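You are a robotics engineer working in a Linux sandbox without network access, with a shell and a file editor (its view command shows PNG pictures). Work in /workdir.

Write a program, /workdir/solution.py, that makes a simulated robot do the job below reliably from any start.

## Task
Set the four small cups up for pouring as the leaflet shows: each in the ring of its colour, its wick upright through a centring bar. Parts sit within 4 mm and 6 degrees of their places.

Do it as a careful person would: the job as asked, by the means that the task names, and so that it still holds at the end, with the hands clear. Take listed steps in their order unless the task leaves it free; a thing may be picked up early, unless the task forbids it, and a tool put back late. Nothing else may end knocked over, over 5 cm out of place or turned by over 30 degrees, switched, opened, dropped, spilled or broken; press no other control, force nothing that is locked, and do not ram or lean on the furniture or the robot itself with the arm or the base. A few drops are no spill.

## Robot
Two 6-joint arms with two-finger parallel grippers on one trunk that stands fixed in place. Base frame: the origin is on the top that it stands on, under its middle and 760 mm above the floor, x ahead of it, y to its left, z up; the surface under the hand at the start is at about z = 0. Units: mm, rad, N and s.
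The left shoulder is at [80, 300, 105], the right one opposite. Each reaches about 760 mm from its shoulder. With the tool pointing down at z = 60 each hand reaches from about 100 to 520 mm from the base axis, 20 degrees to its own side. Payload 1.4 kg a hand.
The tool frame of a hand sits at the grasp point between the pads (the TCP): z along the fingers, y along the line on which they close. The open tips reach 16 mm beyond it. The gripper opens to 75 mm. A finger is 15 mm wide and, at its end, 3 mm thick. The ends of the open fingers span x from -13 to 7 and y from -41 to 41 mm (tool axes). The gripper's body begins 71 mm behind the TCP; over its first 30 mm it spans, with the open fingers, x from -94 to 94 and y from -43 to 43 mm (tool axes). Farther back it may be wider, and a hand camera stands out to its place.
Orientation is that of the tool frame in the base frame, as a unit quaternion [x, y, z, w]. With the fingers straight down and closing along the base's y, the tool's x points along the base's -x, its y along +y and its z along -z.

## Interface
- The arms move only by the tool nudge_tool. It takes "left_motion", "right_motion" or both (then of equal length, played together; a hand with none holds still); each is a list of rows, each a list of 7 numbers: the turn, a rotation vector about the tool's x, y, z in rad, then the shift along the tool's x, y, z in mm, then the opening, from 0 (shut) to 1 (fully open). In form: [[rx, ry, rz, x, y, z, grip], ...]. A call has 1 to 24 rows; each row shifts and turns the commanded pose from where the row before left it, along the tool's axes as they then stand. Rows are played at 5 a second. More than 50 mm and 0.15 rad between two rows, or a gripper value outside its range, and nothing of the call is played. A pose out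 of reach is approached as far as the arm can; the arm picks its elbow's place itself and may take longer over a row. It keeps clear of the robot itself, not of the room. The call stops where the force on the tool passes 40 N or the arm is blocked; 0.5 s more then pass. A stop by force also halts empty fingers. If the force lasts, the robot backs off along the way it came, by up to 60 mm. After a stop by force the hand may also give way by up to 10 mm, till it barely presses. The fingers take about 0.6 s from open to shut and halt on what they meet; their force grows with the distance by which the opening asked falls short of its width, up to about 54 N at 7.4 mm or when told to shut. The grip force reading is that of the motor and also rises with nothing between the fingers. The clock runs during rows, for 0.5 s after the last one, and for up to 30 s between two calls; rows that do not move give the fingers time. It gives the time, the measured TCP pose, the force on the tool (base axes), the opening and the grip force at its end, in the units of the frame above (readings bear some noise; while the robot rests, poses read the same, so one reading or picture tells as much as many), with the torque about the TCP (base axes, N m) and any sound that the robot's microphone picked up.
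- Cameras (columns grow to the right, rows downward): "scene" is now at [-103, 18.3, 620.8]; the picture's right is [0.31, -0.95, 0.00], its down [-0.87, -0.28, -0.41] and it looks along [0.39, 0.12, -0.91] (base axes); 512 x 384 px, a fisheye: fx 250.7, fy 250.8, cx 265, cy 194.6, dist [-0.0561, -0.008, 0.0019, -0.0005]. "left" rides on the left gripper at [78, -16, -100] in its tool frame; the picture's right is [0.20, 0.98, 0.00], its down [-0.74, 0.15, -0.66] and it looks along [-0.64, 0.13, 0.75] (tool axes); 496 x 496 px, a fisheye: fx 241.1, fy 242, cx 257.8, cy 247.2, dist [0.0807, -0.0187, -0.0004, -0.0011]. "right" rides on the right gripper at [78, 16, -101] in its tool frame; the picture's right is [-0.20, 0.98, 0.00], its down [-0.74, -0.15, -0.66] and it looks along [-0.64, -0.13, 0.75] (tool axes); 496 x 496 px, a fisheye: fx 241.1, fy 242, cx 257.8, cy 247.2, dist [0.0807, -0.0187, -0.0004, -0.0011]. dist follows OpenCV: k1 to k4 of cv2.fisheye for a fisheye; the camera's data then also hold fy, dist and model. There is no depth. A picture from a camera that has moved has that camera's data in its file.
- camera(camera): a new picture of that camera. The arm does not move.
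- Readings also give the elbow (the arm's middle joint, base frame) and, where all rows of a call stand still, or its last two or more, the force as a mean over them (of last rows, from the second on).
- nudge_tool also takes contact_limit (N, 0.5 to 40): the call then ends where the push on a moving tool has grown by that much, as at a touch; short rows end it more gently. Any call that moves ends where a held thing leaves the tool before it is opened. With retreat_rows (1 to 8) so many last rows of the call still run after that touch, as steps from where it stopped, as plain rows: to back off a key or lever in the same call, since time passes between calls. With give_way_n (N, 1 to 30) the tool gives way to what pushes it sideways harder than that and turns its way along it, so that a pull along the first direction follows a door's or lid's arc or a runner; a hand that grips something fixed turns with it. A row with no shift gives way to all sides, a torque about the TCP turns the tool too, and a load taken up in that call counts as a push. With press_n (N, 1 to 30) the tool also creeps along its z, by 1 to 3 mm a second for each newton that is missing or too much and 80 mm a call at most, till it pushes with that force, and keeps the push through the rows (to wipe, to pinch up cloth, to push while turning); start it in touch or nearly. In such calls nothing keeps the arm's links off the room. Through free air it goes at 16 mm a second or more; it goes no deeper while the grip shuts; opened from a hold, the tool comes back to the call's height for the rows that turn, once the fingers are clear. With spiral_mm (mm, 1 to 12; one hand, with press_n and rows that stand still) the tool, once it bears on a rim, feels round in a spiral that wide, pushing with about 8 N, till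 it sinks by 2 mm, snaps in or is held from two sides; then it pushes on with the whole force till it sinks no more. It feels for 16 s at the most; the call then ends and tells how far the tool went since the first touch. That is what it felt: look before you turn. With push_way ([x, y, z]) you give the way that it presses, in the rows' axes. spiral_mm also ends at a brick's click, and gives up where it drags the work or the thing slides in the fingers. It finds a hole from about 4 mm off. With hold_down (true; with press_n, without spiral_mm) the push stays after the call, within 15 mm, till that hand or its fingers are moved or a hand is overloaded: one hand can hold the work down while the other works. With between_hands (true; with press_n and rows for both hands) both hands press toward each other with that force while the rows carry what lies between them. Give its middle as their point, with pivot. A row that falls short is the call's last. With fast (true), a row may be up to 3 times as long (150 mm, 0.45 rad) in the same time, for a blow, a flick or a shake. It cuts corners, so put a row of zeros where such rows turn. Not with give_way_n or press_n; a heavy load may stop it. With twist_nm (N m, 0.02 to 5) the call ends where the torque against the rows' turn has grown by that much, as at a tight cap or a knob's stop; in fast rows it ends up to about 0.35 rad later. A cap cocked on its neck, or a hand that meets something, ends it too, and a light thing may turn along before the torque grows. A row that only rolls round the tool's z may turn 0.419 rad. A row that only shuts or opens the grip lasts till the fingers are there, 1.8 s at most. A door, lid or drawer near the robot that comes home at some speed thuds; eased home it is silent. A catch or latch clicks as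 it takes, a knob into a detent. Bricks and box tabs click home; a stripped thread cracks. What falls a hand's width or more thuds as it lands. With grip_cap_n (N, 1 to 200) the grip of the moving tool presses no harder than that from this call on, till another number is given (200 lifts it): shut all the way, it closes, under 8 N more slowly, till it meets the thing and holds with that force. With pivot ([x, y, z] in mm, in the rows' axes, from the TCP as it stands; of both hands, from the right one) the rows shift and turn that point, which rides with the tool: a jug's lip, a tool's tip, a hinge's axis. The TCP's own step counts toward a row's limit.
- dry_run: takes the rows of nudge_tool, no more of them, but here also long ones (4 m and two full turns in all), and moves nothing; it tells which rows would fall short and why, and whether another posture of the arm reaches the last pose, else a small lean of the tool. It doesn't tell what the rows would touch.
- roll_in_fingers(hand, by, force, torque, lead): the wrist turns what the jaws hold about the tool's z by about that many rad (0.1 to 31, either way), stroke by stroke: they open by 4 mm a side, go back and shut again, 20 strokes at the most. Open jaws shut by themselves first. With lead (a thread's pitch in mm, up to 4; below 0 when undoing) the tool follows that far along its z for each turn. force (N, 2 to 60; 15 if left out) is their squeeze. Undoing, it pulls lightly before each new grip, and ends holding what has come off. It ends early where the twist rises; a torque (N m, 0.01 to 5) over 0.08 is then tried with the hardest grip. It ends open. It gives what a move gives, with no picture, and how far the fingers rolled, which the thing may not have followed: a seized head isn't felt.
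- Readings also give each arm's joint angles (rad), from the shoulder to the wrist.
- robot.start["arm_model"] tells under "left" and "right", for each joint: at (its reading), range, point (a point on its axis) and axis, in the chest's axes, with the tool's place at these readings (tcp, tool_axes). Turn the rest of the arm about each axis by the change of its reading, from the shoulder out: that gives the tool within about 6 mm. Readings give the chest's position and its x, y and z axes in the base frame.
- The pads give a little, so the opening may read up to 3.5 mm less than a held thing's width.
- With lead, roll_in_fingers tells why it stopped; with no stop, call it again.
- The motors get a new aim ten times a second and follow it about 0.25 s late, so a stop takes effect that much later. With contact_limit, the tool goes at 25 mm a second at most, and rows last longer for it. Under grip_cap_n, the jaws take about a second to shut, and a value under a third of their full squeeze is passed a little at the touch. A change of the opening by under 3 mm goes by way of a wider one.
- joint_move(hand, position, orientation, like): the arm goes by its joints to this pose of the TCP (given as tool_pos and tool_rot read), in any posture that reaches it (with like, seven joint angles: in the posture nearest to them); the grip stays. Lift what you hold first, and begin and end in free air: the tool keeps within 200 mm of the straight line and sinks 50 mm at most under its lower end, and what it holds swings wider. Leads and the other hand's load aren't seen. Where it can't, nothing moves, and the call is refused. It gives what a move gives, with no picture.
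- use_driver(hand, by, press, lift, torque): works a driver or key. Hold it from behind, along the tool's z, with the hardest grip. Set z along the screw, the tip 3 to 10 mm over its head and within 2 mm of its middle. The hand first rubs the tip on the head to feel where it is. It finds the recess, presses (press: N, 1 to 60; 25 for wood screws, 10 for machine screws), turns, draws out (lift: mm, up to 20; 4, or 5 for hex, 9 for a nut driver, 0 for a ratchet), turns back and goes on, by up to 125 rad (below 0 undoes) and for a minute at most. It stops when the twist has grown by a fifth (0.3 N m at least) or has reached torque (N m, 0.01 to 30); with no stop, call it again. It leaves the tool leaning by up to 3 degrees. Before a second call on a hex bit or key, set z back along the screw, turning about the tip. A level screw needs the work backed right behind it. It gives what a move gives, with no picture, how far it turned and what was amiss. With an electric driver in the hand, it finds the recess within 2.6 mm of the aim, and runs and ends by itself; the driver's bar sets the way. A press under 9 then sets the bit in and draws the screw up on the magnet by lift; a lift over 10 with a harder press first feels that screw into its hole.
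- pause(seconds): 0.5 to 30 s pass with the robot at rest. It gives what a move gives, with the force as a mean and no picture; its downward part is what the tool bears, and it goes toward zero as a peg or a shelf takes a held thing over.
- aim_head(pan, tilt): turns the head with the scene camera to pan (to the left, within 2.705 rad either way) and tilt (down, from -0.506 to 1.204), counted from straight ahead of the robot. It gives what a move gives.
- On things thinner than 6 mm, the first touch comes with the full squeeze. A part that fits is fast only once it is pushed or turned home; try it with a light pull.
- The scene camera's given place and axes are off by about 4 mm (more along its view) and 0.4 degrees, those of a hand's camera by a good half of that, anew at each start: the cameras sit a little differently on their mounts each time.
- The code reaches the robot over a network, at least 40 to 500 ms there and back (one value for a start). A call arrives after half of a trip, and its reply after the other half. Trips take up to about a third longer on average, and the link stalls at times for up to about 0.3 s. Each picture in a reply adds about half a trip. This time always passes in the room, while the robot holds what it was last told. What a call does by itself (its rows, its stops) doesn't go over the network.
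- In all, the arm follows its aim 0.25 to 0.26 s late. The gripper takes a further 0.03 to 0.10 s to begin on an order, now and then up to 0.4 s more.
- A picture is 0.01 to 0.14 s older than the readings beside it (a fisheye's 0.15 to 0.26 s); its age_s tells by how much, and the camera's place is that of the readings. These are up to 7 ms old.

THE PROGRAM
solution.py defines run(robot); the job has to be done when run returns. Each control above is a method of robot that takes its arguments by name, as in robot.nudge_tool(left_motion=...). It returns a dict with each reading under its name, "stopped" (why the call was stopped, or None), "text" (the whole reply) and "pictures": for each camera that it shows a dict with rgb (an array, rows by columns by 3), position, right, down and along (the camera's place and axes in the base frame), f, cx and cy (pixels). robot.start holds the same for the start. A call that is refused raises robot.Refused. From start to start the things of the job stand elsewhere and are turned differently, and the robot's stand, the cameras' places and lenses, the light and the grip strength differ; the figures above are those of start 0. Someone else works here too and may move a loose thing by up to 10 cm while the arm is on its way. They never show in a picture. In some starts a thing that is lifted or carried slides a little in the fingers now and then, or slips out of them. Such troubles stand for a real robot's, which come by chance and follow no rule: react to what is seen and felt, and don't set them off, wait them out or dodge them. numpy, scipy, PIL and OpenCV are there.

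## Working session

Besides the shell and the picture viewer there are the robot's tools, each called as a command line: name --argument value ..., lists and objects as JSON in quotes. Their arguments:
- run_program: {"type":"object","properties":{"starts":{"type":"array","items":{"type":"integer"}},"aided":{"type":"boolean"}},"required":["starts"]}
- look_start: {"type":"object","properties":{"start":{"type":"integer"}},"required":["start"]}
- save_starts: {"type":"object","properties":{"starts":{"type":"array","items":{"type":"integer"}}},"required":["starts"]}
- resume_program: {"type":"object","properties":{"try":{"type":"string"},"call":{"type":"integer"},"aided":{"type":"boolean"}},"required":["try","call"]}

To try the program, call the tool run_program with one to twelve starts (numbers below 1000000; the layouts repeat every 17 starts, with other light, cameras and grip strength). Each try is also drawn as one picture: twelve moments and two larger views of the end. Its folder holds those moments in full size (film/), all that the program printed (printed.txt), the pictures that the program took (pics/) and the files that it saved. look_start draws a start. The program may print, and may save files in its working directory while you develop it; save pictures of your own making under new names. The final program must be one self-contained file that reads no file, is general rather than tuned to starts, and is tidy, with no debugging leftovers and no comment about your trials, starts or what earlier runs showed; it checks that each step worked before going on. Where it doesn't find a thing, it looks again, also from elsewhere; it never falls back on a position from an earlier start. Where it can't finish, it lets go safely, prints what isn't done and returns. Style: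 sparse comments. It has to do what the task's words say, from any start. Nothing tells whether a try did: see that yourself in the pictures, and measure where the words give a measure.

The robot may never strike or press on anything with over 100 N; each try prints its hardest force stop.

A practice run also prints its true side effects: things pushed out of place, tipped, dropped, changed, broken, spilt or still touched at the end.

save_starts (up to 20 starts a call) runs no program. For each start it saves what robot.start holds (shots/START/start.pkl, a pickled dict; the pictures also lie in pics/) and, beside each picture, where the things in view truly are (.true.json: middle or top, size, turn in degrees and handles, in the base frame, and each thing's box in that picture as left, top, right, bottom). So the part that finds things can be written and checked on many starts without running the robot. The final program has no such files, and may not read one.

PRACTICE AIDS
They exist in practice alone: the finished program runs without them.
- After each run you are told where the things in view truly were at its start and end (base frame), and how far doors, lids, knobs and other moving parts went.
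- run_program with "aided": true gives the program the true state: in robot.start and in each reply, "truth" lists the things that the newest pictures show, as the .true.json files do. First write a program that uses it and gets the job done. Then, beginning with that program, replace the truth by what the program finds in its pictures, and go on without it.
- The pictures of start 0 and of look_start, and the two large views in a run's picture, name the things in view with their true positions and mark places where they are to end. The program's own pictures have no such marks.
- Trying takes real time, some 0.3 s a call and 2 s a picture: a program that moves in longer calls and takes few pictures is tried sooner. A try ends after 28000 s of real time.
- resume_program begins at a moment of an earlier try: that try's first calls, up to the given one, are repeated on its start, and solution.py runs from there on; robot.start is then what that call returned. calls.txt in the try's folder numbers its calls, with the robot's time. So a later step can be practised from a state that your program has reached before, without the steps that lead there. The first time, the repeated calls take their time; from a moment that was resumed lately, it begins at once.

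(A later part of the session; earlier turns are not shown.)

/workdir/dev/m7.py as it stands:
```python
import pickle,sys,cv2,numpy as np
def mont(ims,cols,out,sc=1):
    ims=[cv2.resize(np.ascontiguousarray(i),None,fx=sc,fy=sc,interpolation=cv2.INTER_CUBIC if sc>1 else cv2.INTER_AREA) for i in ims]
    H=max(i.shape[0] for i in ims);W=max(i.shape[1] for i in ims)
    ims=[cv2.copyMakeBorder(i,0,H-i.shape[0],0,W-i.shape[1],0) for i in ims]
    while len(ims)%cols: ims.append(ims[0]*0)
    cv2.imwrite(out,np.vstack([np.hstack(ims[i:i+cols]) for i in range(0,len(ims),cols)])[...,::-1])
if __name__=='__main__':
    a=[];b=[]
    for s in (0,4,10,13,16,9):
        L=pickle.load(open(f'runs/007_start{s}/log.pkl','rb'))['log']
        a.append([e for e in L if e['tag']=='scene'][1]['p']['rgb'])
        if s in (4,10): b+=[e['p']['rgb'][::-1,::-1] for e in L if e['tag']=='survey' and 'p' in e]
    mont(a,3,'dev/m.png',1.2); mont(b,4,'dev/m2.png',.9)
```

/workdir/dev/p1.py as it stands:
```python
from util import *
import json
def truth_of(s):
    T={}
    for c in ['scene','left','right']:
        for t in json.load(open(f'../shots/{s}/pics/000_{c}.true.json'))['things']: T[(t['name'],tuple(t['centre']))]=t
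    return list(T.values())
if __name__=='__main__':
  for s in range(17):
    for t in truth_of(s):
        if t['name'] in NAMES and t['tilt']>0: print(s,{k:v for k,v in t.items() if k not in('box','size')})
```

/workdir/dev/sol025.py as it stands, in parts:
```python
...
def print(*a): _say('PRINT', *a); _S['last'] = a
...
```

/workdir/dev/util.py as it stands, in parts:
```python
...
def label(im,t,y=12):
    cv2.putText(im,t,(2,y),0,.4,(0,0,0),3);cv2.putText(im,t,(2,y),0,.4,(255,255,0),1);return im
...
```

```bash
cd /workdir/dev; ls ../runs | tail -50; cat pm.py; cat x99.py; cat mock.py
```

```text
025_start205
025_start206
025_start208
025_start209
025_start210
025_start211
025_start213
025_start214
025_start216
025_start217
025_start219
025_start220
026_start306
026_start308
026_start309
026_start310
026_start312
026_start313
026_start315
026_start316
026_start317
026_start320
026_start321
026_start322
027_start341
027_start342
027_start343
027_start344
027_start345
027_start347
027_start348
027_start350
027_start352
027_start353
027_start355
027_start356
028_start348
029_start356
030_start357
030_start359
030_start361
030_start363
030_start364
030_start365
030_start366
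030_start367
030_start368
030_start370
030_start371
030_start373
"""montage of a run's pictures by file number: python pm.py RUN cols scale n1 n2 .. (or a-b)"""
from util import *
d=glob.glob(f'/workdir/runs/{sys.argv[1]}')[0]
F={int(f.split('/')[-1].split('_')[0]):f for f in glob.glob(d+'/pics/*.png')}
ns=[]
for a in sys.argv[4:]:
    if a.startswith('last'): ns+=sorted(F)[-int(a[4:]):]
    elif '-' in a: lo,hi=map(int,a.split('-')); ns+=[n for n in sorted(F) if lo<=n<=hi]
    else: ns.append(int(a))
ims=[]
for n in ns:
    im=cv2.imread(F[n])[...,::-1]
    im=np.ascontiguousarray(im[::-1,::-1]) if im.shape[0]==496 else cv2.resize(im,(496,496))
    ims.append(label(im,f'{n} {F[n].split("_")[-1][0]}',20))
mont(ims,int(sys.argv[2]),'/workdir/dev/m.png',float(sys.argv[3]))
from rl import *
from x94 import pic
import json
def clutter_of(run,ref):
    """the clutter map of an unlogged run, with the things' places from a logged run of its layout"""
    r=Run(ref); n=[m for m in sorted(r.looks) if r.looks[m]['hand']!='scene'][15]; W=r.world(n)
    f=sorted(glob.glob(f'/workdir/runs/{run}/pics/*_scene.png'))[1]; p,_=pic(run,int(f.split('/')[-1][:3]))
    R=type('R',(),dict(start=r.start)); arms=[Arm(R,h) for h in HANDS]; arms[0].other,arms[1].other=arms[1],arms[0]
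    v=View(p,camT(p)).without([P for a in arms for P in a.outline(a.home)]); W.map_clutter(v); return W,arms,v,r
if __name__=='__main__':
    W,arms,v,r=clutter_of('030_start361','026_start310')
    im=np.dstack([np.uint8(np.clip(W.clutter*1.5,0,255))]*3)
    def px(P): return (P[...,:2]-CORNER)/CELL
    im=cv2.resize(im,None,fx=4,fy=4,interpolation=cv2.INTER_NEAREST)
    for t in W.known():
        cv2.polylines(im,[cv2.convexHull(np.int32(px(t.outline)[:,::-1]*4))],True,(0,255,0),1)
    for run,n,col in (('030_start361',83,(255,0,0)),):
        p,h=pic(run,n); T=camT(p)@inv(MOUNTS[h]); T=shift([0,0,26-T[2,3]])@T; print(T)
        parts=hand_parts(h,75); P=apply(T,np.vstack(parts)); q=arms[0].chain.inverse(T); P=np.vstack([P,arms[0].knuckle(q)])
        bad=lookup(W.clutter,P)>P[:,2]; print(len(P),bad.sum(),P[bad].round())
        for a,b in zip(P,bad):
            if a[2]<130: cv2.circle(im,tuple(np.int32(px(a)[::-1]*4)),2,(255,255,0) if b else col,-1)
    cv2.circle(im,tuple(np.int32(px(np.array([527,306]))[::-1]*4)),80,(0,200,255),1)
    a=np.ascontiguousarray(im[900:1800,1900:2900][::-1,::-1])
    b=cv2.resize(np.uint8(v.rgb)[60:210,90:240],(900,900),interpolation=cv2.INTER_CUBIC)
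    cv2.imwrite('m.png',np.hstack([a,b])[...,::-1])
from util import *
from p1 import truth_of
import os
lib.LEAD*=1e-4; lib.GIVE*=0
class Robot:
    class Refused(Exception): pass
    def __init__(s,n):
        s.start=pickle.load(open(f'../shots/{n}/start.pkl','rb')); s.state=dict(s.start); s.K={h:Chain(s.start,h) for h in HANDS}
        s.T={h:s.K[h].forward(np.array(s.start[h+'_joint angles'])[JOINTS]) for h in HANDS}; s.t=0; s.calls=0; s.pics=0; s.w=5
    def nudge_tool(s,left_motion=None,right_motion=None,**k):
        h='left' if left_motion else 'right'; rows=left_motion or right_motion; s.calls+=1; s.t+=len(rows)*.2+.8
        assert len(rows)<=24
        for r in rows:
            assert np.linalg.norm(r[:3])<=.15 and np.linalg.norm(r[3:6])<=50 and 0<=r[6]<=1
            s.T[h]=s.T[h]@pose(r[:3],r[3:6]); q=s.K[h].inverse(s.T[h])
            if s.K[h].margin(q)<-.01: print('   LIMIT',h,q)
        s.state[h+'_joint angles']=np.insert(q,2,0); s.state[h+'_width']=max(r[6]*75,s.w); s.state[h+'_gripper_force']=12; s.state['stopped']=None; s.state['text']=''
        return dict(s.state)
    def aim_head(s,**k): pass
    def joint_move(s,**k): s.calls+=1; return dict(s.state)
    def camera(s,camera): s.pics+=1; return s.start
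def truth_all(n):
    L=truth_of(n); f=f'../runs/007_start{n}/log.pkl'; scene=None
    if os.path.exists(f):
        D=pickle.load(open(f,'rb')); seen={(t['name'],tuple(t['centre'])) for t in L}
        for e in D['log']:
            for t in e.get('truth') or []:
                if not any(t['name']==u['name'] and np.linalg.norm(np.subtract(t['centre'],u['centre']))<8 for u in L): L.append(t)
        e=[e for e in D['log'] if e['tag']=='scene'][1]
        scene=View(e['p'],camT(e['p'])).without([P for h in HANDS for P in Arm(type('R',(),dict(start=D['start'])),h).outline(e['qs'][h])])
    return L,scene
def survey(s):
    W=s.world; L,scene=truth_all(N)
    for arm in s.arms: arm.move((arm.rise(arm.tool,np.linspace(10,90,9)),20),(arm.home,42))
    W.jig.T=true_jig(L)
    B=[t for t in L if 'board' in t['name']]
    wk=[t for t in L if 'waxed' in t['name']]
    y=wk[0]['centre'][1]
    B=[shift([*t['centre'][:2],9])@turn(Z,t['yaw']+90) for t in B]
    for c in (y+58,y+565):
        if not any(abs(T[1,3]-c)<100 for T in B): B.append(shift([310,c,9]))
    for T in B: b=Board(); b.T=T; W.boards.append(b)
    if scene is not None:
        World.map0(W,scene)
        for cup in W.cups: W.search0(cup,scene.without([W.jig.outline]),AHEAD,700)
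    cups=[t for t in L if NAMES.get(t['name']) is Cup]; rest=[]
    for t in cups:
        m=[c for c in W.cups if c.sure and np.linalg.norm(c.centre-t['centre'])<25]
        if m: m[0].T=shift(t['centre']-m[0].centre)@m[0].T
        else: rest.append(t)
    for c,t in zip([c for c in W.cups if not c.sure],rest): c.T=shift(t['centre'])@turn(Y,t['tilt'])@shift(-c.middle); c.sure=True
    for k,w in enumerate(W.wicks): w.T=shift([*wk[k]['centre'][:2],9] if k<len(wk) else [220+60*k,y,9]); w.sure=True
    for b,t in zip(W.bars,[t for t in L if 'bar' in t['name'] and 'board' not in t['name']]):
        c=[shift(t['centre'])@turn(Z,t['yaw'])@turn(a,t['tilt'])@shift(-5.5*Z) for a in ((X,) if t['tilt']>80 else (Y,-Y))]
        c=[(abs((W.settler(b)(T)-T)[2,3]),T) for T in c]; b.T=min(c,key=lambda x:x[0])[1]; b.sure=True
    for t in W.loose:
        if t.T is None: print('missing',t.name); t.T=shift([300,y+100,9]); t.sure=True
    if scene is not None: World.map0(W,scene)
    return V()
def calibrate_(s):
    for a in s.arms:
        q=s.viewpoints(a,np.tile(s.world.jig.centre,(2500,1)),400); print(' viewpoints',a.hand,len(q),np.ptp(q,axis=0))
        for k in range(3): s.travel(a,a.chain.forward(q[k]))
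World.search0=World.search; World.map0=World.map_clutter; World.map_clutter=lambda *a:0
Job.survey=survey; Job.calibrate=calibrate_; Job.feel=lambda *a:True
World.track=World.level=World.track_jig=World.refresh=lambda *a:True
def judge(s,t,ring,views):
    if len(views)>=t.sides:
        t.ring=ring
        if t.sides>1: print('      views',[(round(angle(v.eye-t.centre-31*Z,Z)),round(heading(v.eye-t.centre)),round(np.linalg.norm(v.eye-t.centre))) for v in views])
    return bool(t.ring)
World.judge=judge
class V:
    T=np.eye(4)
    def __init__(s,eye=None): s.eye=eye
    def without(s,*a): return s
    def seen_from(s,*a): return s
Arm.look=lambda s:(s.robot.camera(s.hand),V((s.tool@s.mount)[:3,3]))[1:]*2
r0=Job.recover
def recover(s):
    s.n=getattr(s,"n",0)+1
    if s.n>6: raise SystemExit
    r0(s)
Job.recover=recover
f0,d0,a0=Job.fetch,Job.deliver,Job.approach
def desc(a,T):
    q,m=a.solve(T); r=T[:3,3]-a.chain.base
    return f'{a.hand[0]} {T[:3,3].round()} r{np.hypot(*r[:2]):.0f} lean{angle(T[:3,2],-Z):.0f} j6 {np.degrees(q[4]):.0f} j7 {np.degrees(q[5]):.0f} m{m:.2f}'
def fetch(s,planner,plan):
    t=planner.thing; s.robot.w={Cup:47,Wick:2,Bar:15}[type(t)]
    print(f' {t.name[:6]:6}->{str(planner.ring)[:2]} tilt{angle(t.T[:3,2],Z):3.0f} c{plan.cost:4.1f}',desc(plan.arm,plan.tool),end=' => '); f0(s,planner,plan)
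def approach(s,*a):
    p=a0(s,*a)
    if s.world.held: print('FINAL' if p.final else f'stay tilt{angle(p.outcome[:3,2],Z):.0f}',f'c{p.cost:.1f}',desc(p.arm,p.tool))
    return p
Job.fetch=fetch; Job.approach=approach
if __name__=='__main__':
    for N in map(int,sys.argv[1:]):
        print('==',N); r=Robot(N); t=time.time(); run(r); print(f'sim {r.t:.0f}s calls {r.calls} pics {r.pics} cpu {time.time()-t:.0f}')
```

```bash
cd /workdir; cat src/h_job.py
```

```text
# ---------------------------------------------------------------- the job

HIGH, CRUISE = 50, 110
MOST_STEPS, MOST_SETBACKS = 70, 30
# A fit or a plan that breaks down on an odd picture counts as a setback too.
FAULTS = Setback, ArithmeticError, AttributeError, LookupError, TypeError, ValueError, cv2.error


class Job:
    def __init__(self, robot):
        self.robot = robot
        self.arms = left, right = [Arm(robot, hand) for hand in HANDS]
        left.other, right.other = right, left
        self.world = World([arm.chain.base for arm in self.arms])
        self.head_error = np.eye(4)
        self.busy = right
        self.planner = self.seat = self.taken = None
        self.snags = self.setbacks = 0
        self.doubted, self.served = set(), set()

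    # ------------------------------------------------------------ moving

    @property
    def pivot(self):
        """The point about which the tool may lean; a wick's tab must not swing into its cup's wall."""
        return self.seat[:3, 3] if self.world.held in self.world.wicks else np.zeros(3)

    def travel(self, arm, target, height=0, opening=None):
        """Takes the hand up, across and down to a height above a tool pose, as low as is safe."""
        if arm is not self.busy:
            self.park()
            self.busy, arm.adrift = arm, True
        held = self.world.held
        down = arm.ascent(target, np.r_[np.linspace(0, height, 6), height + np.arange(10, 240, 10)], self.pivot)
        if not len(down):
            raise Setback(f"out of the {arm.hand} arm's reach")
        down = down[min(5, len(down) - 1):]
        now, goal = arm.tool, arm.chain.forward(down[0])
        if apart(shift((now - goal)[2, 3] * Z) @ goal, now) < 25:
            return arm.move((arm.line(goal), 18), opening=opening)
        up = np.vstack([arm.joints, arm.ascent(now, np.arange(10, 240, 10), self.pivot)])
        room = room_for(arm, self.world)
        points = np.vstack(hand_parts(arm.hand, opening or arm.width))[::2]
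        if held:
            points = np.vstack([points, apply(self.seat, held.hull)])
        t, levels = np.linspace(0, 1, 25)[:, None], np.arange(min(now[2, 3], goal[2, 3], 280), 290, 10)

        def route(level, tuck, bow):
            i, j = (int(np.clip((level - T[2, 3]) / 10, 0, len(q) - 1)) for T, q in ((now, up), (goal, down)))
            across = up[i] + t * (down[j] - up[i])
            across += np.sin(np.pi * t) * (tuck * (arm.home - across) * (np.arange(6) > 0) + bow)
            T = arm.chain.forward(across)
            P = np.hstack([apply(T, points), arm.knuckle(across)])
            lack = (np.maximum(lookup(room.far, P) + 16, 0 if held else CRUISE) - P[..., 2]).max()
            clash = (lookup(room.near, P) - P[..., 2]).max() > 0 or arm.solve(T[2:-2])[1].min() < -0.06
            detour = (i + j) / 10 + 2 * tuck + 3 * np.linalg.norm(bow)
            return clash, detour + 0.3 * np.clip(lack, 0, 60) + 100 * room.intrusion(P).mean(), i, j, across

        routes = [route(level, tuck, np.zeros(6)) for level in levels for tuck in (0, 0.4, 0.8)]
        if all(clash or cost > 12 for clash, cost, *_ in routes):
            rng = self.world.rng
            routes += [route(rng.choice(levels), rng.random(), bow) for bow in rng.normal(size=(150, 6)) * 0.35]
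        clash, _, i, j, across = min(routes, key=lambda route: route[:2])
        if clash:
            arm.dare()
            raise Setback(f"no free way for the {arm.hand} arm")
        arm.move((up[1:i + 1], 25), (across, 30 if held else 42), (down[:j][::-1], 22), opening=opening)

    def visit(self, arm, q):
        """Takes a hand toward a viewpoint; if it does not get there, it can still look from where it is."""
        with suppress(Setback):
            self.travel(arm, arm.chain.forward(q), opening=FULL)

    def park(self):
        home = self.busy.chain.forward(self.busy.home)
        if apart(self.busy.tool, home) > 40:
            self.travel(self.busy, home, opening=FULL)

    def withdraw(self, arm, height, more=0):
        """Draws the hand off what is between the fingers, then lifts it some more."""
        T = arm.tool
        off = arm.rise(T, np.linspace(0, height, 7)[1:], way_up(T), self.pivot)
        if len(off):
            further = arm.ascent(arm.chain.forward(off[-1]), np.arange(10, more + 1, 10)) if more else []
            arm.move((off, 11), (further, 22))

    def approach(self, plan, lift, look, replan, opening=None):
        """Hovers high and then low over a planned pose, planning anew after each look, until the plan is steady."""
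        height = HIGH
        for count in range(7):
            if plan.cost == np.inf:
                break
            self.travel(plan.arm, plan.tool, lift(plan) + height, opening)
            look(plan)
            before, plan = plan, replan(plan)
            change = apart(plan.tool, before.tool) if plan.cost < np.inf and plan.arm is before.arm else np.inf
            if change < max(8, 3 * count + 3) and not height:
                return plan
            height = 0 if change < 25 else HIGH
        raise Setback("the hand finds no way in")

    # ------------------------------------------------------------ looking

    def overview(self):
        picture = self.robot.camera(camera="scene")["pictures"]["scene"]
        T = from_axes([picture[axis] for axis in ("right", "down", "along")], picture["position"])
        return View(picture, self.head_error @ T).without([P for arm in self.arms for P in arm.outline(arm.joints)])

    def viewpoints(self, arm, targets, farthest, past=(55, 0, 16), slant=55):
        """Joint angles of safe poses from which the hand's camera sees the targets, past a point of the tool."""
        rng, count = self.world.rng, len(targets)
        yaw, pitch, roll = rng.uniform([-70, -5, -60], [70, 60, 60], (count, 3)).T
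        sight = arm.mount[:3, 3] + rng.uniform(210, farthest, (count, 1)) * unit(past - arm.mount[:3, 3])
        tools = tool_pose(targets, heading(targets - arm.chain.base) + yaw, pitch, roll) @ shift(-sight)
        q, margin = arm.solve(tools)
        q, tools = q[margin > 0.1], tools[margin > 0.1]
        room, P = room_for(arm, self.world), apply(tools, np.vstack(hand_parts(arm.hand, FULL))[::2])
        safe = (P[..., 2] > np.maximum(lookup(room.far, P) + 30, CRUISE + 15)).all(1) & (room.intrusion(P) == 0)
        safe &= angle(spin(tools, sight[0] - arm.mount[:3, 3]), -Z) < slant
        return q[safe & (np.linalg.norm((tools[:, :3, 3] - arm.chain.base)[:, :2], axis=1) > 190)]

    def survey(self):
        """Finds the jig, the boards, the cups and the clutter from above."""
        world = self.world
        for arm in self.arms:
            for _ in range(3):
                with suppress(Setback):
                    arm.move((arm.ascent(arm.tool, np.linspace(10, 90, 9)), 20), (arm.home, 42))
                    break
        for pan, tilt in ((0, 1.0), (0.35, 1.15), (-0.35, 0.9)):
            self.robot.aim_head(pan=pan, tilt=tilt)
            view = self.overview()
            for T, score in world.candidates(world.jig, view, AHEAD, 450)[:1]:
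                if score > 0.3:
                    world.jig.T = fit_one(world.jig, [view], T, np.array([8, 8, 0.5, 0.2, 0.2, 4])).T
            if world.jig.T is not None:
                break
        else:
            raise Setback("the jig is nowhere to be seen")
        for board in (Board(), Board()):
            rest = view.without([thing.outline for thing in world.known()])
            for T, score in world.candidates(board, rest, AHEAD, 520)[:1]:
                board.T = fit_one(board, [rest], T, np.array([8, 8, 0.01, 0.01, 0.01, 3])).T
                world.boards += [board] * bool(score > 0.25)
        world.map_clutter(view)
        for cup in world.cups:
            world.search(cup, view, AHEAD, 700)
        found = [cup for cup in world.cups if cup.sure]
        world.boards.sort(key=lambda board: sum(np.linalg.norm(board.centre - cup.centre) for cup in found))
        world.map_clutter(view)
        return view

    def calibrate(self):
        """Shows the jig to each hand's camera in unlike postures, and from that corrects the arms' readings."""
        world, shots = self.world, []
        for arm in self.arms:
            options = self.viewpoints(arm, np.tile(world.jig.centre, (2500, 1)), 400)
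            if not len(options):
                raise Setback(f"the {arm.hand} hand has no view of the jig")
            chosen = [options[np.argmin(np.abs(options - np.median(options, 0)).sum(1))]]
            views, shots = [], shots + [[]]
            while len(shots[-1]) < 7 and len(views) < 12:
                self.visit(arm, chosen[-1])
                whole, view = arm.look()
                views.append(whole.seen_from(MOUNTS[arm.hand]))
                x = world.rng.normal(size=(3000, 6)) * [22, 22, 10, 2, 2, 4]
                T = about(world.jig.centre, pose(np.radians(x[:, 3:]), x[:, :3])) @ world.jig.T
                T = climb(world.jig, [view], T, np.array([5, 5, 5, 2, 2, 2]), world.rng, keep=20)[0][0]
                fit = fit_one(world.jig, [view], T, np.array([30, 30, 30, 10, 10, 10]))
                if fit.support > 0.45 and fit.seen > 0.45:
                    shots[-1].append((arm.reading, arm.command, inv(view.T) @ fit.T, whitening(fit, view.eye)))
                unlike = np.linalg.norm((options[:, None] - chosen) * [1, 1.3, 1.3, 1.3, 1, 0.5], axis=-1)
                chosen.append(options[np.argmax(unlike.min(1))])
            if len(shots[-1]) < 3:
                raise Setback(f"the {arm.hand} hand's camera does not find the jig")
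            fit = fit_one(Fingers(), views, np.eye(4), np.array([2, 2, 2, 0.01, 0.01, 0.01]),
                          reaches=(10, 10, 8, 6, 4, 3, 2, 2))
            if fit.support > 0.4:
                arm.mount = inv(fit.T) @ arm.mount
        self.head_error = calibrate(self.arms, shots, world.jig.T) @ inv(world.jig.T)
        for thing in world.known():
            thing.T = self.head_error @ thing.T

    def explore(self, wanted, looks=10):
        """Looks for things with the hands' cameras, each time where most is left to be seen."""
        world = self.world
        points = grid(np.arange(-20, 561, 40), np.arange(-680, 681, 40), [20])
        unseen = 1 - 0.9 * (lookup(world.clutter, points) > 100)
        leeway = 0.0
        for _ in range(looks):
            missing = [thing for thing in wanted if not thing.sure]
            if not missing:
                return
            interest = unseen * sum(world.chances(thing, points) for thing in missing)
            options = []
            for arm in self.arms:
                for q in self.viewpoints(arm, world.rng.choice(points, 700, p=interest / interest.sum()), 320):
                    c = apply(inv(arm.chain.forward(q)), points) - arm.mount[:3, 3]
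                    sight = (ramp(-np.linalg.norm(c, axis=1), -480, -270) * (np.abs(c[:, 1]) < 0.9 * c[:, 2])
                             * (np.abs(c[:, 0] + 0.17 * c[:, 2]) < 0.3 * c[:, 2]))
                    options.append((sight @ interest * (1 if arm is self.busy else 0.8), arm, q, sight))
            _, arm, q, sight = max(options, key=lambda option: option[0])
            unseen = unseen * (1 - 0.9 * sight)
            self.visit(arm, q)
            view = self.busy.look()[1]
            world.level(view, view.on_level(view.middle, 0))
            world.refresh(view)
            absent = set()
            for thing in missing:
                if thing.seed not in absent and not world.search(thing, view, view.eye, 450, leeway):
                    absent.add(thing.seed)
            if absent & set(RINGS):
                view = self.overview()
                for cup in missing:
                    if cup.seed in absent & set(RINGS):
                        world.search(cup, view, AHEAD, 700)
            if not any(thing.sure for thing in missing):
                leeway = min(leeway + 0.05, 0.2)

    def go_round(self, thing, eyes):
        """Takes a hand to where its camera sees a thing on the jig freely, and from a new side."""
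        target, options = thing.centre * [1, 1, 0] + (thing.outline[:, 2].max() - 12) * Z, []
        for arm in self.arms:
            q = self.viewpoints(arm, np.tile(target, (2500, 1)), 300, (45 if thing.slant < 50 else 5, 0, 16), 70)
            ways = apply(arm.chain.forward(q), arm.mount[:3, 3]) - target
            P = target + unit(ways)[:, None] * np.arange(45, 200, 8)[:, None]
            costs = (np.abs(angle(ways, Z) - thing.slant) / 7 + np.linalg.norm(ways, axis=1) / 100
                     + 1.2 * (arm is not self.busy)
                     + 3 * (lookup(room_for(arm, self.world).near, P) > P[..., 2]).any(1))
            for age, eye in enumerate(eyes[::-1]):
                costs += 3 * 0.5 ** age * np.cos(np.radians(heading(ways) - heading(eye - target))) ** 2
            options += [(cost, arm, joints) for cost, joints in zip(costs, q)]
        if options:
            self.visit(*min(options, key=lambda option: option[0])[1:])

    def confirm(self, rings, here=True):
        """Looks from side after side until things are seen in their rings; says whether all are."""
        world, views, eyes = self.world, [], []
        for _ in range(2 + len(rings) * next(iter(rings)).sides):
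            if eyes or not here:
                self.go_round(next(iter(rings)), eyes)
            view, before = self.busy.look()[1], world.jig.T
            eyes.append(view.eye)
            if world.track_jig(view):
                views = [old.seen_from(world.jig.T @ inv(before) @ old.T) for old in views[-3:]] + [view]
                rings = {thing: ring for thing, ring in rings.items() if not world.judge(thing, ring, views)}
            if not rings:
                return True
        return False

    def find(self, thing, view):
        """Updates a thing from a close view, searching round about if it is not where it was."""
        world = self.world
        if world.on_jig(thing):
            world.track_jig(view)
        else:
            world.level(view, thing.centre)
        if world.in_cup(thing) or not thing.vague and world.track(thing, view):
            return
        if not world.search(thing, view, thing.centre, 140, 0.15):
            if thing.vague:
                world.mirages.append((thing.seed, thing.centre))
            raise Setback(f"the {thing.name} is not where it was")

    def feel(self, arm, whole):
        """Updates how the held thing sits in the fingers; says whether the picture shows that plainly."""
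        world, thing = self.world, self.world.held
        if not arm.holds:
            raise Setback(f"the {thing.name} has left the fingers")
        view = whole.seen_from(arm.mount).without(hand_parts(arm.hand, arm.width)[:4], 1)
        if thing in world.cups:
            view = view.narrowed(np.clip((arm.width + 3) / (2 * CUP_MOUTH), 0.7, 1))
        slack = np.array([2, 0.5, 2, 1.5, 3, 1.5])
        fits = [fit_one(thing, [view], T, slack, pivot=8 * Z) for T in (self.seat, *shift(thing.shifts) @ self.taken)]
        fit = max(fits, key=lambda fit: fit.support)
        if fit.support < thing.least_support + 0.15:
            x = world.rng.normal(size=(3000, 6)) * [6, 0.4, 6, 1.5, 22, 1.5]
            T = about(8 * Z, pose(np.radians(x[:, 3:]), x[:, :3])) @ self.taken
            T = [*climb(thing, [view], T, np.array([2, 0.1, 2, 0.5, 4, 0.5]), world.rng, keep=12, rounds=6)[0][::4]]
            for guess in turn(Y, np.arange(-48, 49, 12)) @ self.taken:
                T.append(fit_one(thing, [view], guess, slack * [3, 2, 3, 2, 3, 2], pivot=8 * Z,
                                 reaches=(24, 18, 13, 9)).T)
            fits = [fit_one(thing, [view], guess, slack, pivot=8 * Z) for guess in T]
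            slid = max(fits, key=lambda fit: fit.support * (apply(fit.T, thing.hull)[:, 2].min() < 9))
            if slid.support > max(fit.support + 0.15, thing.least_support):
                fit, self.taken = slid, slid.T
        if fit.support > 0.7 * thing.least_support:
            self.seat = fit.T
        return fit.support > 0.75 * thing.least_support

    # ------------------------------------------------------------ handling

    def fetch(self, planner, plan):
        """Takes a thing and lifts it."""
        world, thing = self.world, planner.thing

        def lift(plan):
            return max(thing.outline[:, 2].max() - plan.tool[2, 3] + 26, 28)

        def look(plan):
            view = plan.arm.look()[1]
            self.find(thing, view)
            world.refresh(view, thing)

        plan = self.approach(plan, lift, look, planner.pick, FULL)
        arm, way = plan.arm, way_up(plan.tool)
        over = arm.chain.forward(arm.rise(plan.tool, np.linspace(0, lift(plan), 6), way)[-1])
        arm.move((arm.line(over), 10), opening=thing.opening)
        arm.aim(over, 8 * Z, 1.5)
        arm.move((arm.rise(plan.tool, np.linspace(0, lift(plan), 6), way)[::-1], 9))
        arm.aim(plan.tool, 8 * Z, 1.3)
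        if thing in world.bars and arm.miss(plan.tool, 8 * Z)[2] > 6:
            thing.vague = True
            raise Setback("the fingers have come down on something")
        self.doubted |= {ring for ring in RINGS if world.off_place(thing, ring) < 50}
        thing.ring, thing.vague = None, False
        try:
            arm.grip(*[0] * 7, grip_cap_n=thing.force)
            missed = not arm.holds
        except Setback:
            missed = True
        if missed:
            arm.grip(thing.opening)
            thing.sure = False
            raise Setback(f"the fingers missed the {thing.name}")
        self.seat = self.taken = shift(-apply(inv(arm.tool) @ plan.tool, 8 * Z)[1] * Y) @ inv(arm.tool) @ plan.outcome
        width = np.ptp(apply(inv(plan.tool) @ plan.outcome, thing.hull)[:, 1])
        if thing in world.bars and abs(arm.width - width) > 1.5:
            # Held askew, by its edges: it goes to the nearest flat spot first.
            planner = Planner(world, self.arms, thing, None)
        world.held, self.planner, self.snags = thing, planner, 0
        self.withdraw(arm, lift(plan) if thing.outline[:, 2].min() < world.floor + BOARD_TOP + 6 else 30)

    def lower(self, plan, top, bottom, aside=0):
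        """Aims the held thing from a height over its planned pose and takes it down; returns the tool's aim there."""
        arm, foot, heights = plan.arm, self.seat[:3, 3], np.linspace(bottom, top, 9)
        way = Z if plan.final else way_up(plan.tool)
        path = arm.rise(plan.tool, heights, way, foot, aside * ramp(heights, 0, 16)[:, None])
        if not len(path):
            raise Setback(f"out of the {arm.hand} arm's reach")
        arm.aim(arm.chain.forward(path[-1]), foot, 1.0)
        arm.move((path[::-1], 7))
        target = arm.chain.forward(path[0])
        if np.linalg.norm(arm.miss(target, foot) * [1, 1, 0.6]) > 7:
            self.doubted |= {self.planner.ring} if plan.final else set()
            raise Setback(f"the {self.world.held.name} has met something on its way down")
        return target

    def deliver(self):
        """Takes the held thing to its ring or to a stay, lets go and checks how it ended."""
        world, arm, planner, thing = self.world, self.busy, self.planner, self.world.held

        def lift(plan):
            return thing.hover if plan.final else 28

        def look(plan):
            whole, view = arm.look()
            plain = self.feel(arm, whole)
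            view = view.without([apply(arm.tool @ self.seat, thing.hull)], 3)
            if not plan.final:
                world.level(view, plan.outcome[:3, 3])
            elif not world.track_jig(view):
                raise Setback("the jig is not where it was")
            world.refresh(view)
            return plain

        if thing in world.wicks:
            self.served.add(planner.ring)
        self.feel(arm, arm.look()[0])
        plan = self.approach(planner.put(arm, self.seat), lift, look, lambda like: planner.put(arm, self.seat, like))
        if plan.final and thing in world.bars:
            # A bar is threaded on the wick, looked at again just over the rim, and not shifted once it lies on that.
            wick = min(world.wicks, key=lambda wick: world.off_place(wick, planner.ring))
            self.lower(plan, thing.hover, 8, (apply(wick.T, WICK_H * Z) - plan.outcome[:3, 3]) * [1, 1, 0])
            plain, before, plan = look(plan), plan, planner.put(arm, self.seat, plan)
            if not (plain and plan.final and apart(plan.tool, before.tool) < 12):
                self.doubted.add(planner.ring)
                raise Setback("the bar has not slid onto the wick")
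            self.lower(plan, 7, -1)
        else:
            if angle((plan.tool @ self.seat)[:3, 2], plan.outcome[:3, 2]) > 15:
                # What is to tip over has to stand on its edge before the fingers open.
                plan = plan._replace(tool=shift(-7 * Z) @ plan.tool)
            arm.aim(self.lower(plan, lift(plan), 0), self.seat[:3, 3], 1.2)
        arm.release(thing.parting)
        thing.T, world.held = plan.outcome, None
        self.withdraw(arm, max(thing.outline[:, 2].max() - arm.tool[2, 3] + 26, 28), 30)
        arm.grip(FULL)
        for each in self.arms:
            each.caution = CAUTION
        if not plan.final:
            self.find(thing, arm.look()[1])
        elif not self.confirm({thing: planner.ring}):
            self.doubted.add(planner.ring)

    def recover(self):
        """Frees the busy hand after a setback. What it can't deliver it takes to a stay, or else sets down."""
        world, arm, thing = self.world, self.busy, self.world.held
        if thing:
            thing.T, self.snags = arm.tool @ self.seat, self.snags + 1
            world.shunned.append(thing.centre)
            if self.snags == 2 or self.planner.ring in self.doubted and world.seated(self.planner.ring):
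                self.planner = Planner(world, self.arms, thing, None)
            if arm.holds and self.snags < 4:
                return self.withdraw(arm, 30) if thing.outline[:, 2].min() < 85 else None
            drop = shift((world.settler(thing)(thing.T) - thing.T)[2, 3] * Z)
            if arm.holds and drop[2, 3] < -2:
                with suppress(Setback):
                    arm.move((arm.line(drop @ arm.tool), 8))
            thing.T, thing.sure, world.held = drop @ thing.T, False, None
            arm.release(thing.opening)
        self.withdraw(arm, 40)

    # ------------------------------------------------------------ order of work

    def look_in_cups(self):
        """Checks whether a missing wick stands in one of the cups to which a wick has been taken."""
        world = self.world
        for ring in RINGS:
            wicks = sorted((wick for wick in world.wicks if wick.T is not None), key=lambda w: world.off_place(w, ring))
            lost = [wick for wick in wicks if not (wick.sure or wick.ring)]
            filled = any(world.off_place(wick, ring) < 55 for wick in wicks if wick not in lost)
            if lost and ring in self.served and world.seated(ring) and not filled:
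                wick, last = lost[0], lost[0].T
                wick.T = world.place(wick, ring)
                if not (self.confirm({wick: ring}, False) or wick.sure):
                    wick.T = last

    def next_moves(self):
        """The things to move next with their rings, best first; no ring means: out of the way."""
        world = self.world
        for k, stage in enumerate(world.stages):
            free = [thing for thing in stage if not thing.ring]
            rings = [ring for ring in RINGS if not any(thing.ring == ring for thing in stage)]
            if not rings:
                continue
            self.explore(free)
            free, moves = [thing for thing in free if thing.sure], []
            for ring in rings:
                at = apply(world.jig.T, world.jig.rings[ring])
                blocking = {thing for thing in world.known() if thing.sure and (
                    any(thing in later for later in world.stages[k + 1:]) if thing.ring == ring else
                    not thing.ring and np.linalg.norm((thing.outline - at)[:, :2], axis=1).min() < CUP_MOUTH)}
                far = np.linalg.norm(at - np.mean([thing.centre for thing in free] or [at], 0))
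                moves += [((len(thing.tries) // 3, not blocking, -far, np.linalg.norm(thing.centre - at)), thing, ring)
                          for thing in free if blocking <= {thing} and getattr(thing, "colour", ring) == ring]
                moves += [((len(thing.tries) // 3, 2, -thing.centre[2], 0), thing, None)
                          for thing in blocking & set(world.bars) or blocking]
            if not moves:
                raise Setback("not found: " + ", ".join(thing.name for thing in stage if not thing.sure))
            return [move[1:] for move in sorted(moves, key=lambda move: move[0])]
        return []

    def step(self):
        """Does the next move, or checks the finished work; says whether more is to be done."""
        world = self.world
        if not world.held:
            self.look_in_cups()
            moves = self.next_moves()
            if not moves:
                return not self.confirm({thing: thing.ring for thing in world.bars + world.cups}, False)
            for thing, ring in moves:
                if ring and world.off_place(thing, ring) < CUP_MOUTH:
                    promising = thing in world.wicks or angle(thing.T[:3, 2], Z) < 30
                    if promising and (self.confirm({thing: ring}, False) or not thing.sure):
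                        return True
                    ring = None if thing in world.bars else ring
                elif ring in self.doubted and world.seated(ring):
                    self.doubted.remove(ring)
                    self.confirm({other: ring for other in world.seated(ring)[::-1]}, False)
                    return True
                planner = Planner(world, self.arms, thing, ring)
                plan = planner.pick()
                if plan.cost < np.inf:
                    break
            else:
                moves[0][0].sure = False
                for arm in self.arms:
                    arm.dare()
                raise Setback("no way to take the " + moves[0][0].name)
            try:
                self.fetch(planner, plan)
            finally:
                thing.tries += (plan.tool,)
        self.deliver()
        return True

    def work(self):
        view = self.survey()
        self.calibrate()
        self.explore(self.world.loose)
        self.world.map_clutter(view.seen_from(self.head_error @ view.T))
        for count in range(MOST_STEPS + 4):
            if not self.world.held and (count >= MOST_STEPS or self.setbacks > MOST_SETBACKS):
                return
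            try:
                if not self.step():
                    return
            except FAULTS as fault:
                print(fault)
                self.setbacks += 1
                with suppress(*FAULTS):
                    self.recover()

    def clear_hands(self):
        for _ in range(3):
            with suppress(*FAULTS):
                return self.park()


def run(robot):
    job = Job(robot)
    try:
        job.work()
    except FAULTS as fault:
        print(fault)
    job.clear_hands()
    undone = [thing.name for thing in job.world.loose if not thing.ring]
    print("not in place: " + ", ".join(undone) if undone else "all cups, wicks and bars are in place")
```

```bash
cd /workdir/dev; cat rl.py; for s in 357 364 366 371 373; do ls ../runs/030_start$s/; done | head -30; rm -f m.png; python - <<'E'
from util import *
ims=[]
for s in (357,364,366,371,373):
    d=f'/workdir/runs/030_start{s}'
    F={int(f.split('/')[-1].split('_')[0]):f for f in glob.glob(d+'/pics/*.png')}
    for n in sorted(F)[-2:]:
        im=cv2.imread(F[n])[...,::-1]
        im=np.ascontiguousarray(im[::-1,::-1]) if im.shape[0]==496 else cv2.resize(im,(496,496))
        ims.append(label(im,f'{s} {n}',20))
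mont(ims,4,'/workdir/dev/m.png',1.0)
E
```

```text
from util import *
import os
class Run:
    def __init__(s,name):
        s.dir=glob.glob(f'/workdir/runs/{name}')[0]; s.L=pickle.load(open(s.dir+'/log.pkl','rb'))
        s.calls=s.L['calls']; s.looks={l['n']:l for l in s.L['looks']}; s.start=s.L['start']
        s.files=dict(zip([i+1 for i,c in enumerate(s.calls) if c[0]=='camera'],sorted(glob.glob(s.dir+'/pics/*.png'))[3:]))
    def pic(s,n):
        name,k,r=s.calls[n-1]; c=k['camera']; p=dict(r['pictures'][c])
        p['rgb']=cv2.imread(s.files[n])[...,::-1].copy(); return p
    def views(s,n):
        l=s.looks[n]
        if l['hand']=='scene':
            v=View(s.pic(n),l['T']); R=type('R',(),dict(start=s.start))
            return v,v.without([P for h,q in zip(HANDS,l['joints']) for P in Arm(R,h).outline(q)])
        v=View(s.pic(n),l['tool']@l['mount'])
        return v,v.without([apply(l['tool'],P) for P in hand_parts(l['hand'],l['width'])[:4]],3)
    def world(s,n):
        l=s.looks[n] if n else s.L['end']; W=World([Chain(s.start,h).base for h in HANDS]); W.jig.T=l['jig']; W.floor=l.get('floor',l['boards'][0][2,3]-9)
        for T in l['boards']: b=Board(); b.T=T.copy(); W.boards.append(b)
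        for t,x in zip(W.loose,l['loose']): t.T,t.sure,t.ring=x[:3]
        W.held=None if l['held'] is None else W.loose[l['held']]
        W.clutter=np.float32(s.L['clutter'])*15; W.depth=CELL*cv2.distanceTransform(np.uint8(W.clutter>0),cv2.DIST_L2,3)
        return W
    def state(s,n):
        '''world right after look n, and the arms'''
        nxt=min([m for m in s.looks if m>n],default=0); W=s.world(nxt); R=type('R',(),dict(start=s.start)); arms=[Arm(R,h) for h in HANDS]; arms[0].other,arms[1].other=arms[1],arms[0]
        for a in arms:
            own=[x for x in s.looks.values() if x['hand']==a.hand]; a.errors,a.mount=own[-1]['errors'],own[-1]['mount']
            x=[x for x in own if x['n']<=n][-1]; a.reading,a.command,a.width=x['reading'],x['command'],x['width']
        return W,arms,(s.looks[nxt] if nxt else s.L['end'])['seat']
    def img(s,n):
        im=s.pic(n)['rgb']; return label(np.ascontiguousarray(im[::-1,::-1] if im.shape[0]==496 else im),str(n),20)
if __name__=='__main__':
    r=Run(sys.argv[1]); ns=list(map(int,sys.argv[2:])); mont([r.img(n) for n in ns],min(len(ns),3),'/workdir/dev/m.png',1 if len(ns)<7 else .8)
calls.txt
film
film.png
pics
printed.txt
solution.py
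calls.txt
film
film.png
pics
printed.txt
solution.py
calls.txt
film
film.png
pics
printed.txt
solution.py
calls.txt
film
film.png
pics
printed.txt
solution.py
calls.txt
film
film.png
pics
printed.txt
solution.py
```

View /workdir/dev/m.png

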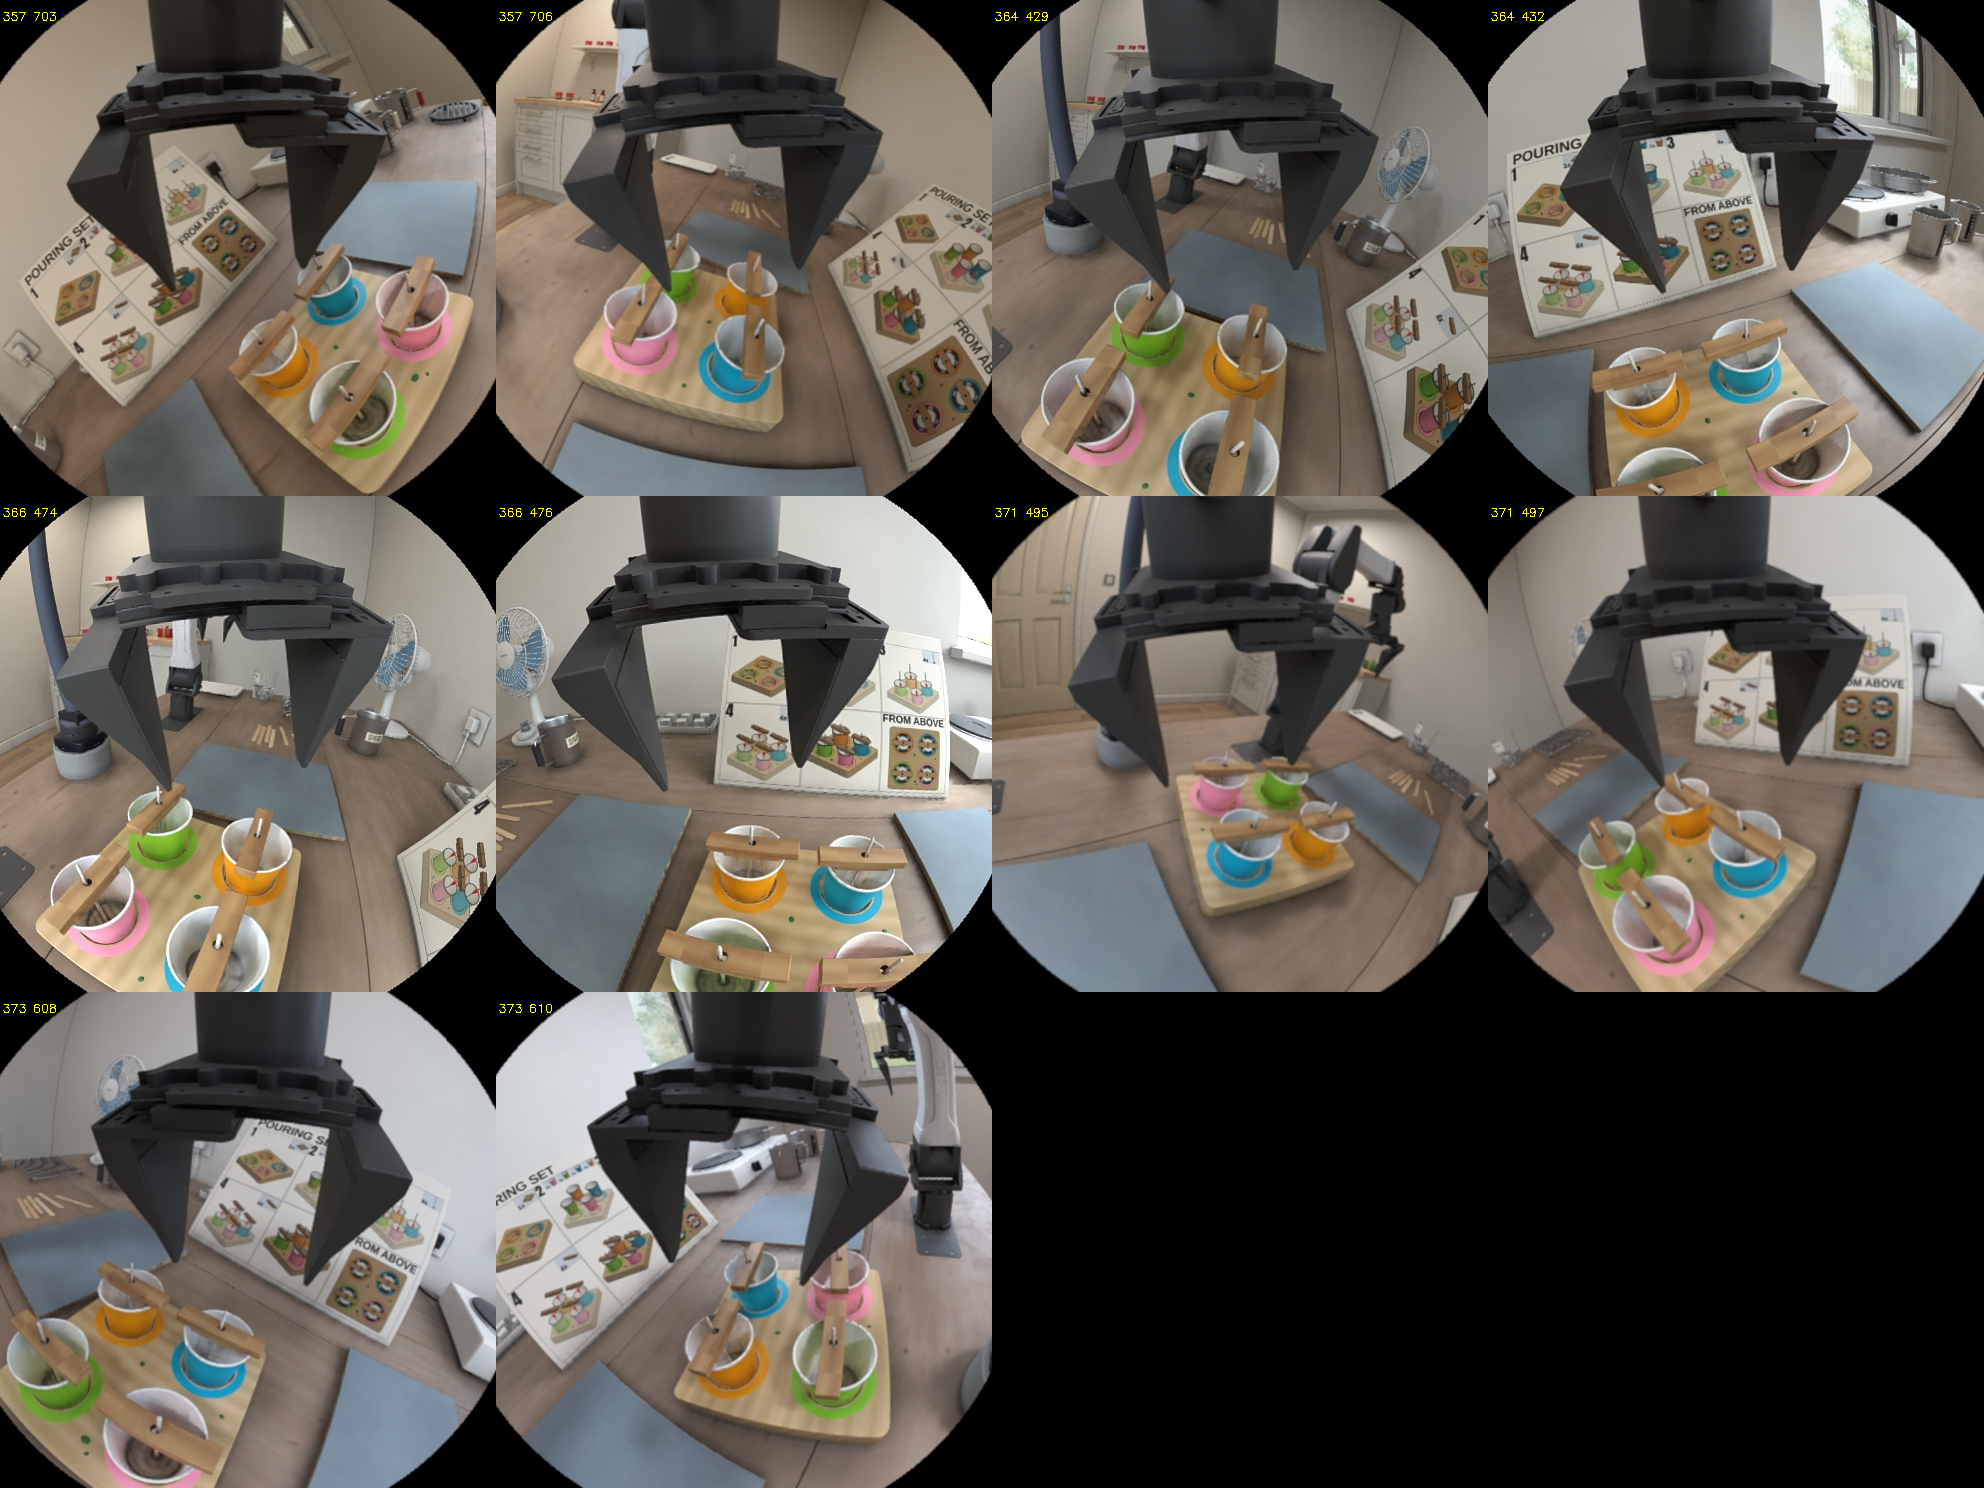

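```bash
cd /workdir/dev; rm -f m.png; python - <<'E'
from util import *
ims=[]
def get(s,n):
    f=glob.glob(f'/workdir/runs/030_start{s}/pics/{n:03d}_*.png')[0]
    im=cv2.imread(f)[...,::-1]
    return np.ascontiguousarray(im[::-1,::-1]) if im.shape[0]==496 else im
a=cv2.resize(get(371,495)[230:430,160:400],None,fx=3.3,fy=3.3,interpolation=cv2.INTER_CUBIC)
b=cv2.resize(get(371,497)[270:470,80:320],None,fx=3.3,fy=3.3,interpolation=cv2.INTER_CUBIC)
F=sorted(int(f.split('/')[-1][:3]) for f in glob.glob('/workdir/runs/030_start361/pics/*.png'))
print([n for n in F if 60<=n<=100])
top=np.hstack([a,b])
ns=[n for n in F if 69<=n<=90][:4]
bot=np.hstack([cv2.resize(label(get(361,n),str(n),20),(396,396)) for n in ns])
cv2.imwrite('m.png',np.vstack([top,bot])[...,::-1])
E
```

```text
[64, 67, 69, 83, 87, 89]
```

View /workdir/dev/m.png

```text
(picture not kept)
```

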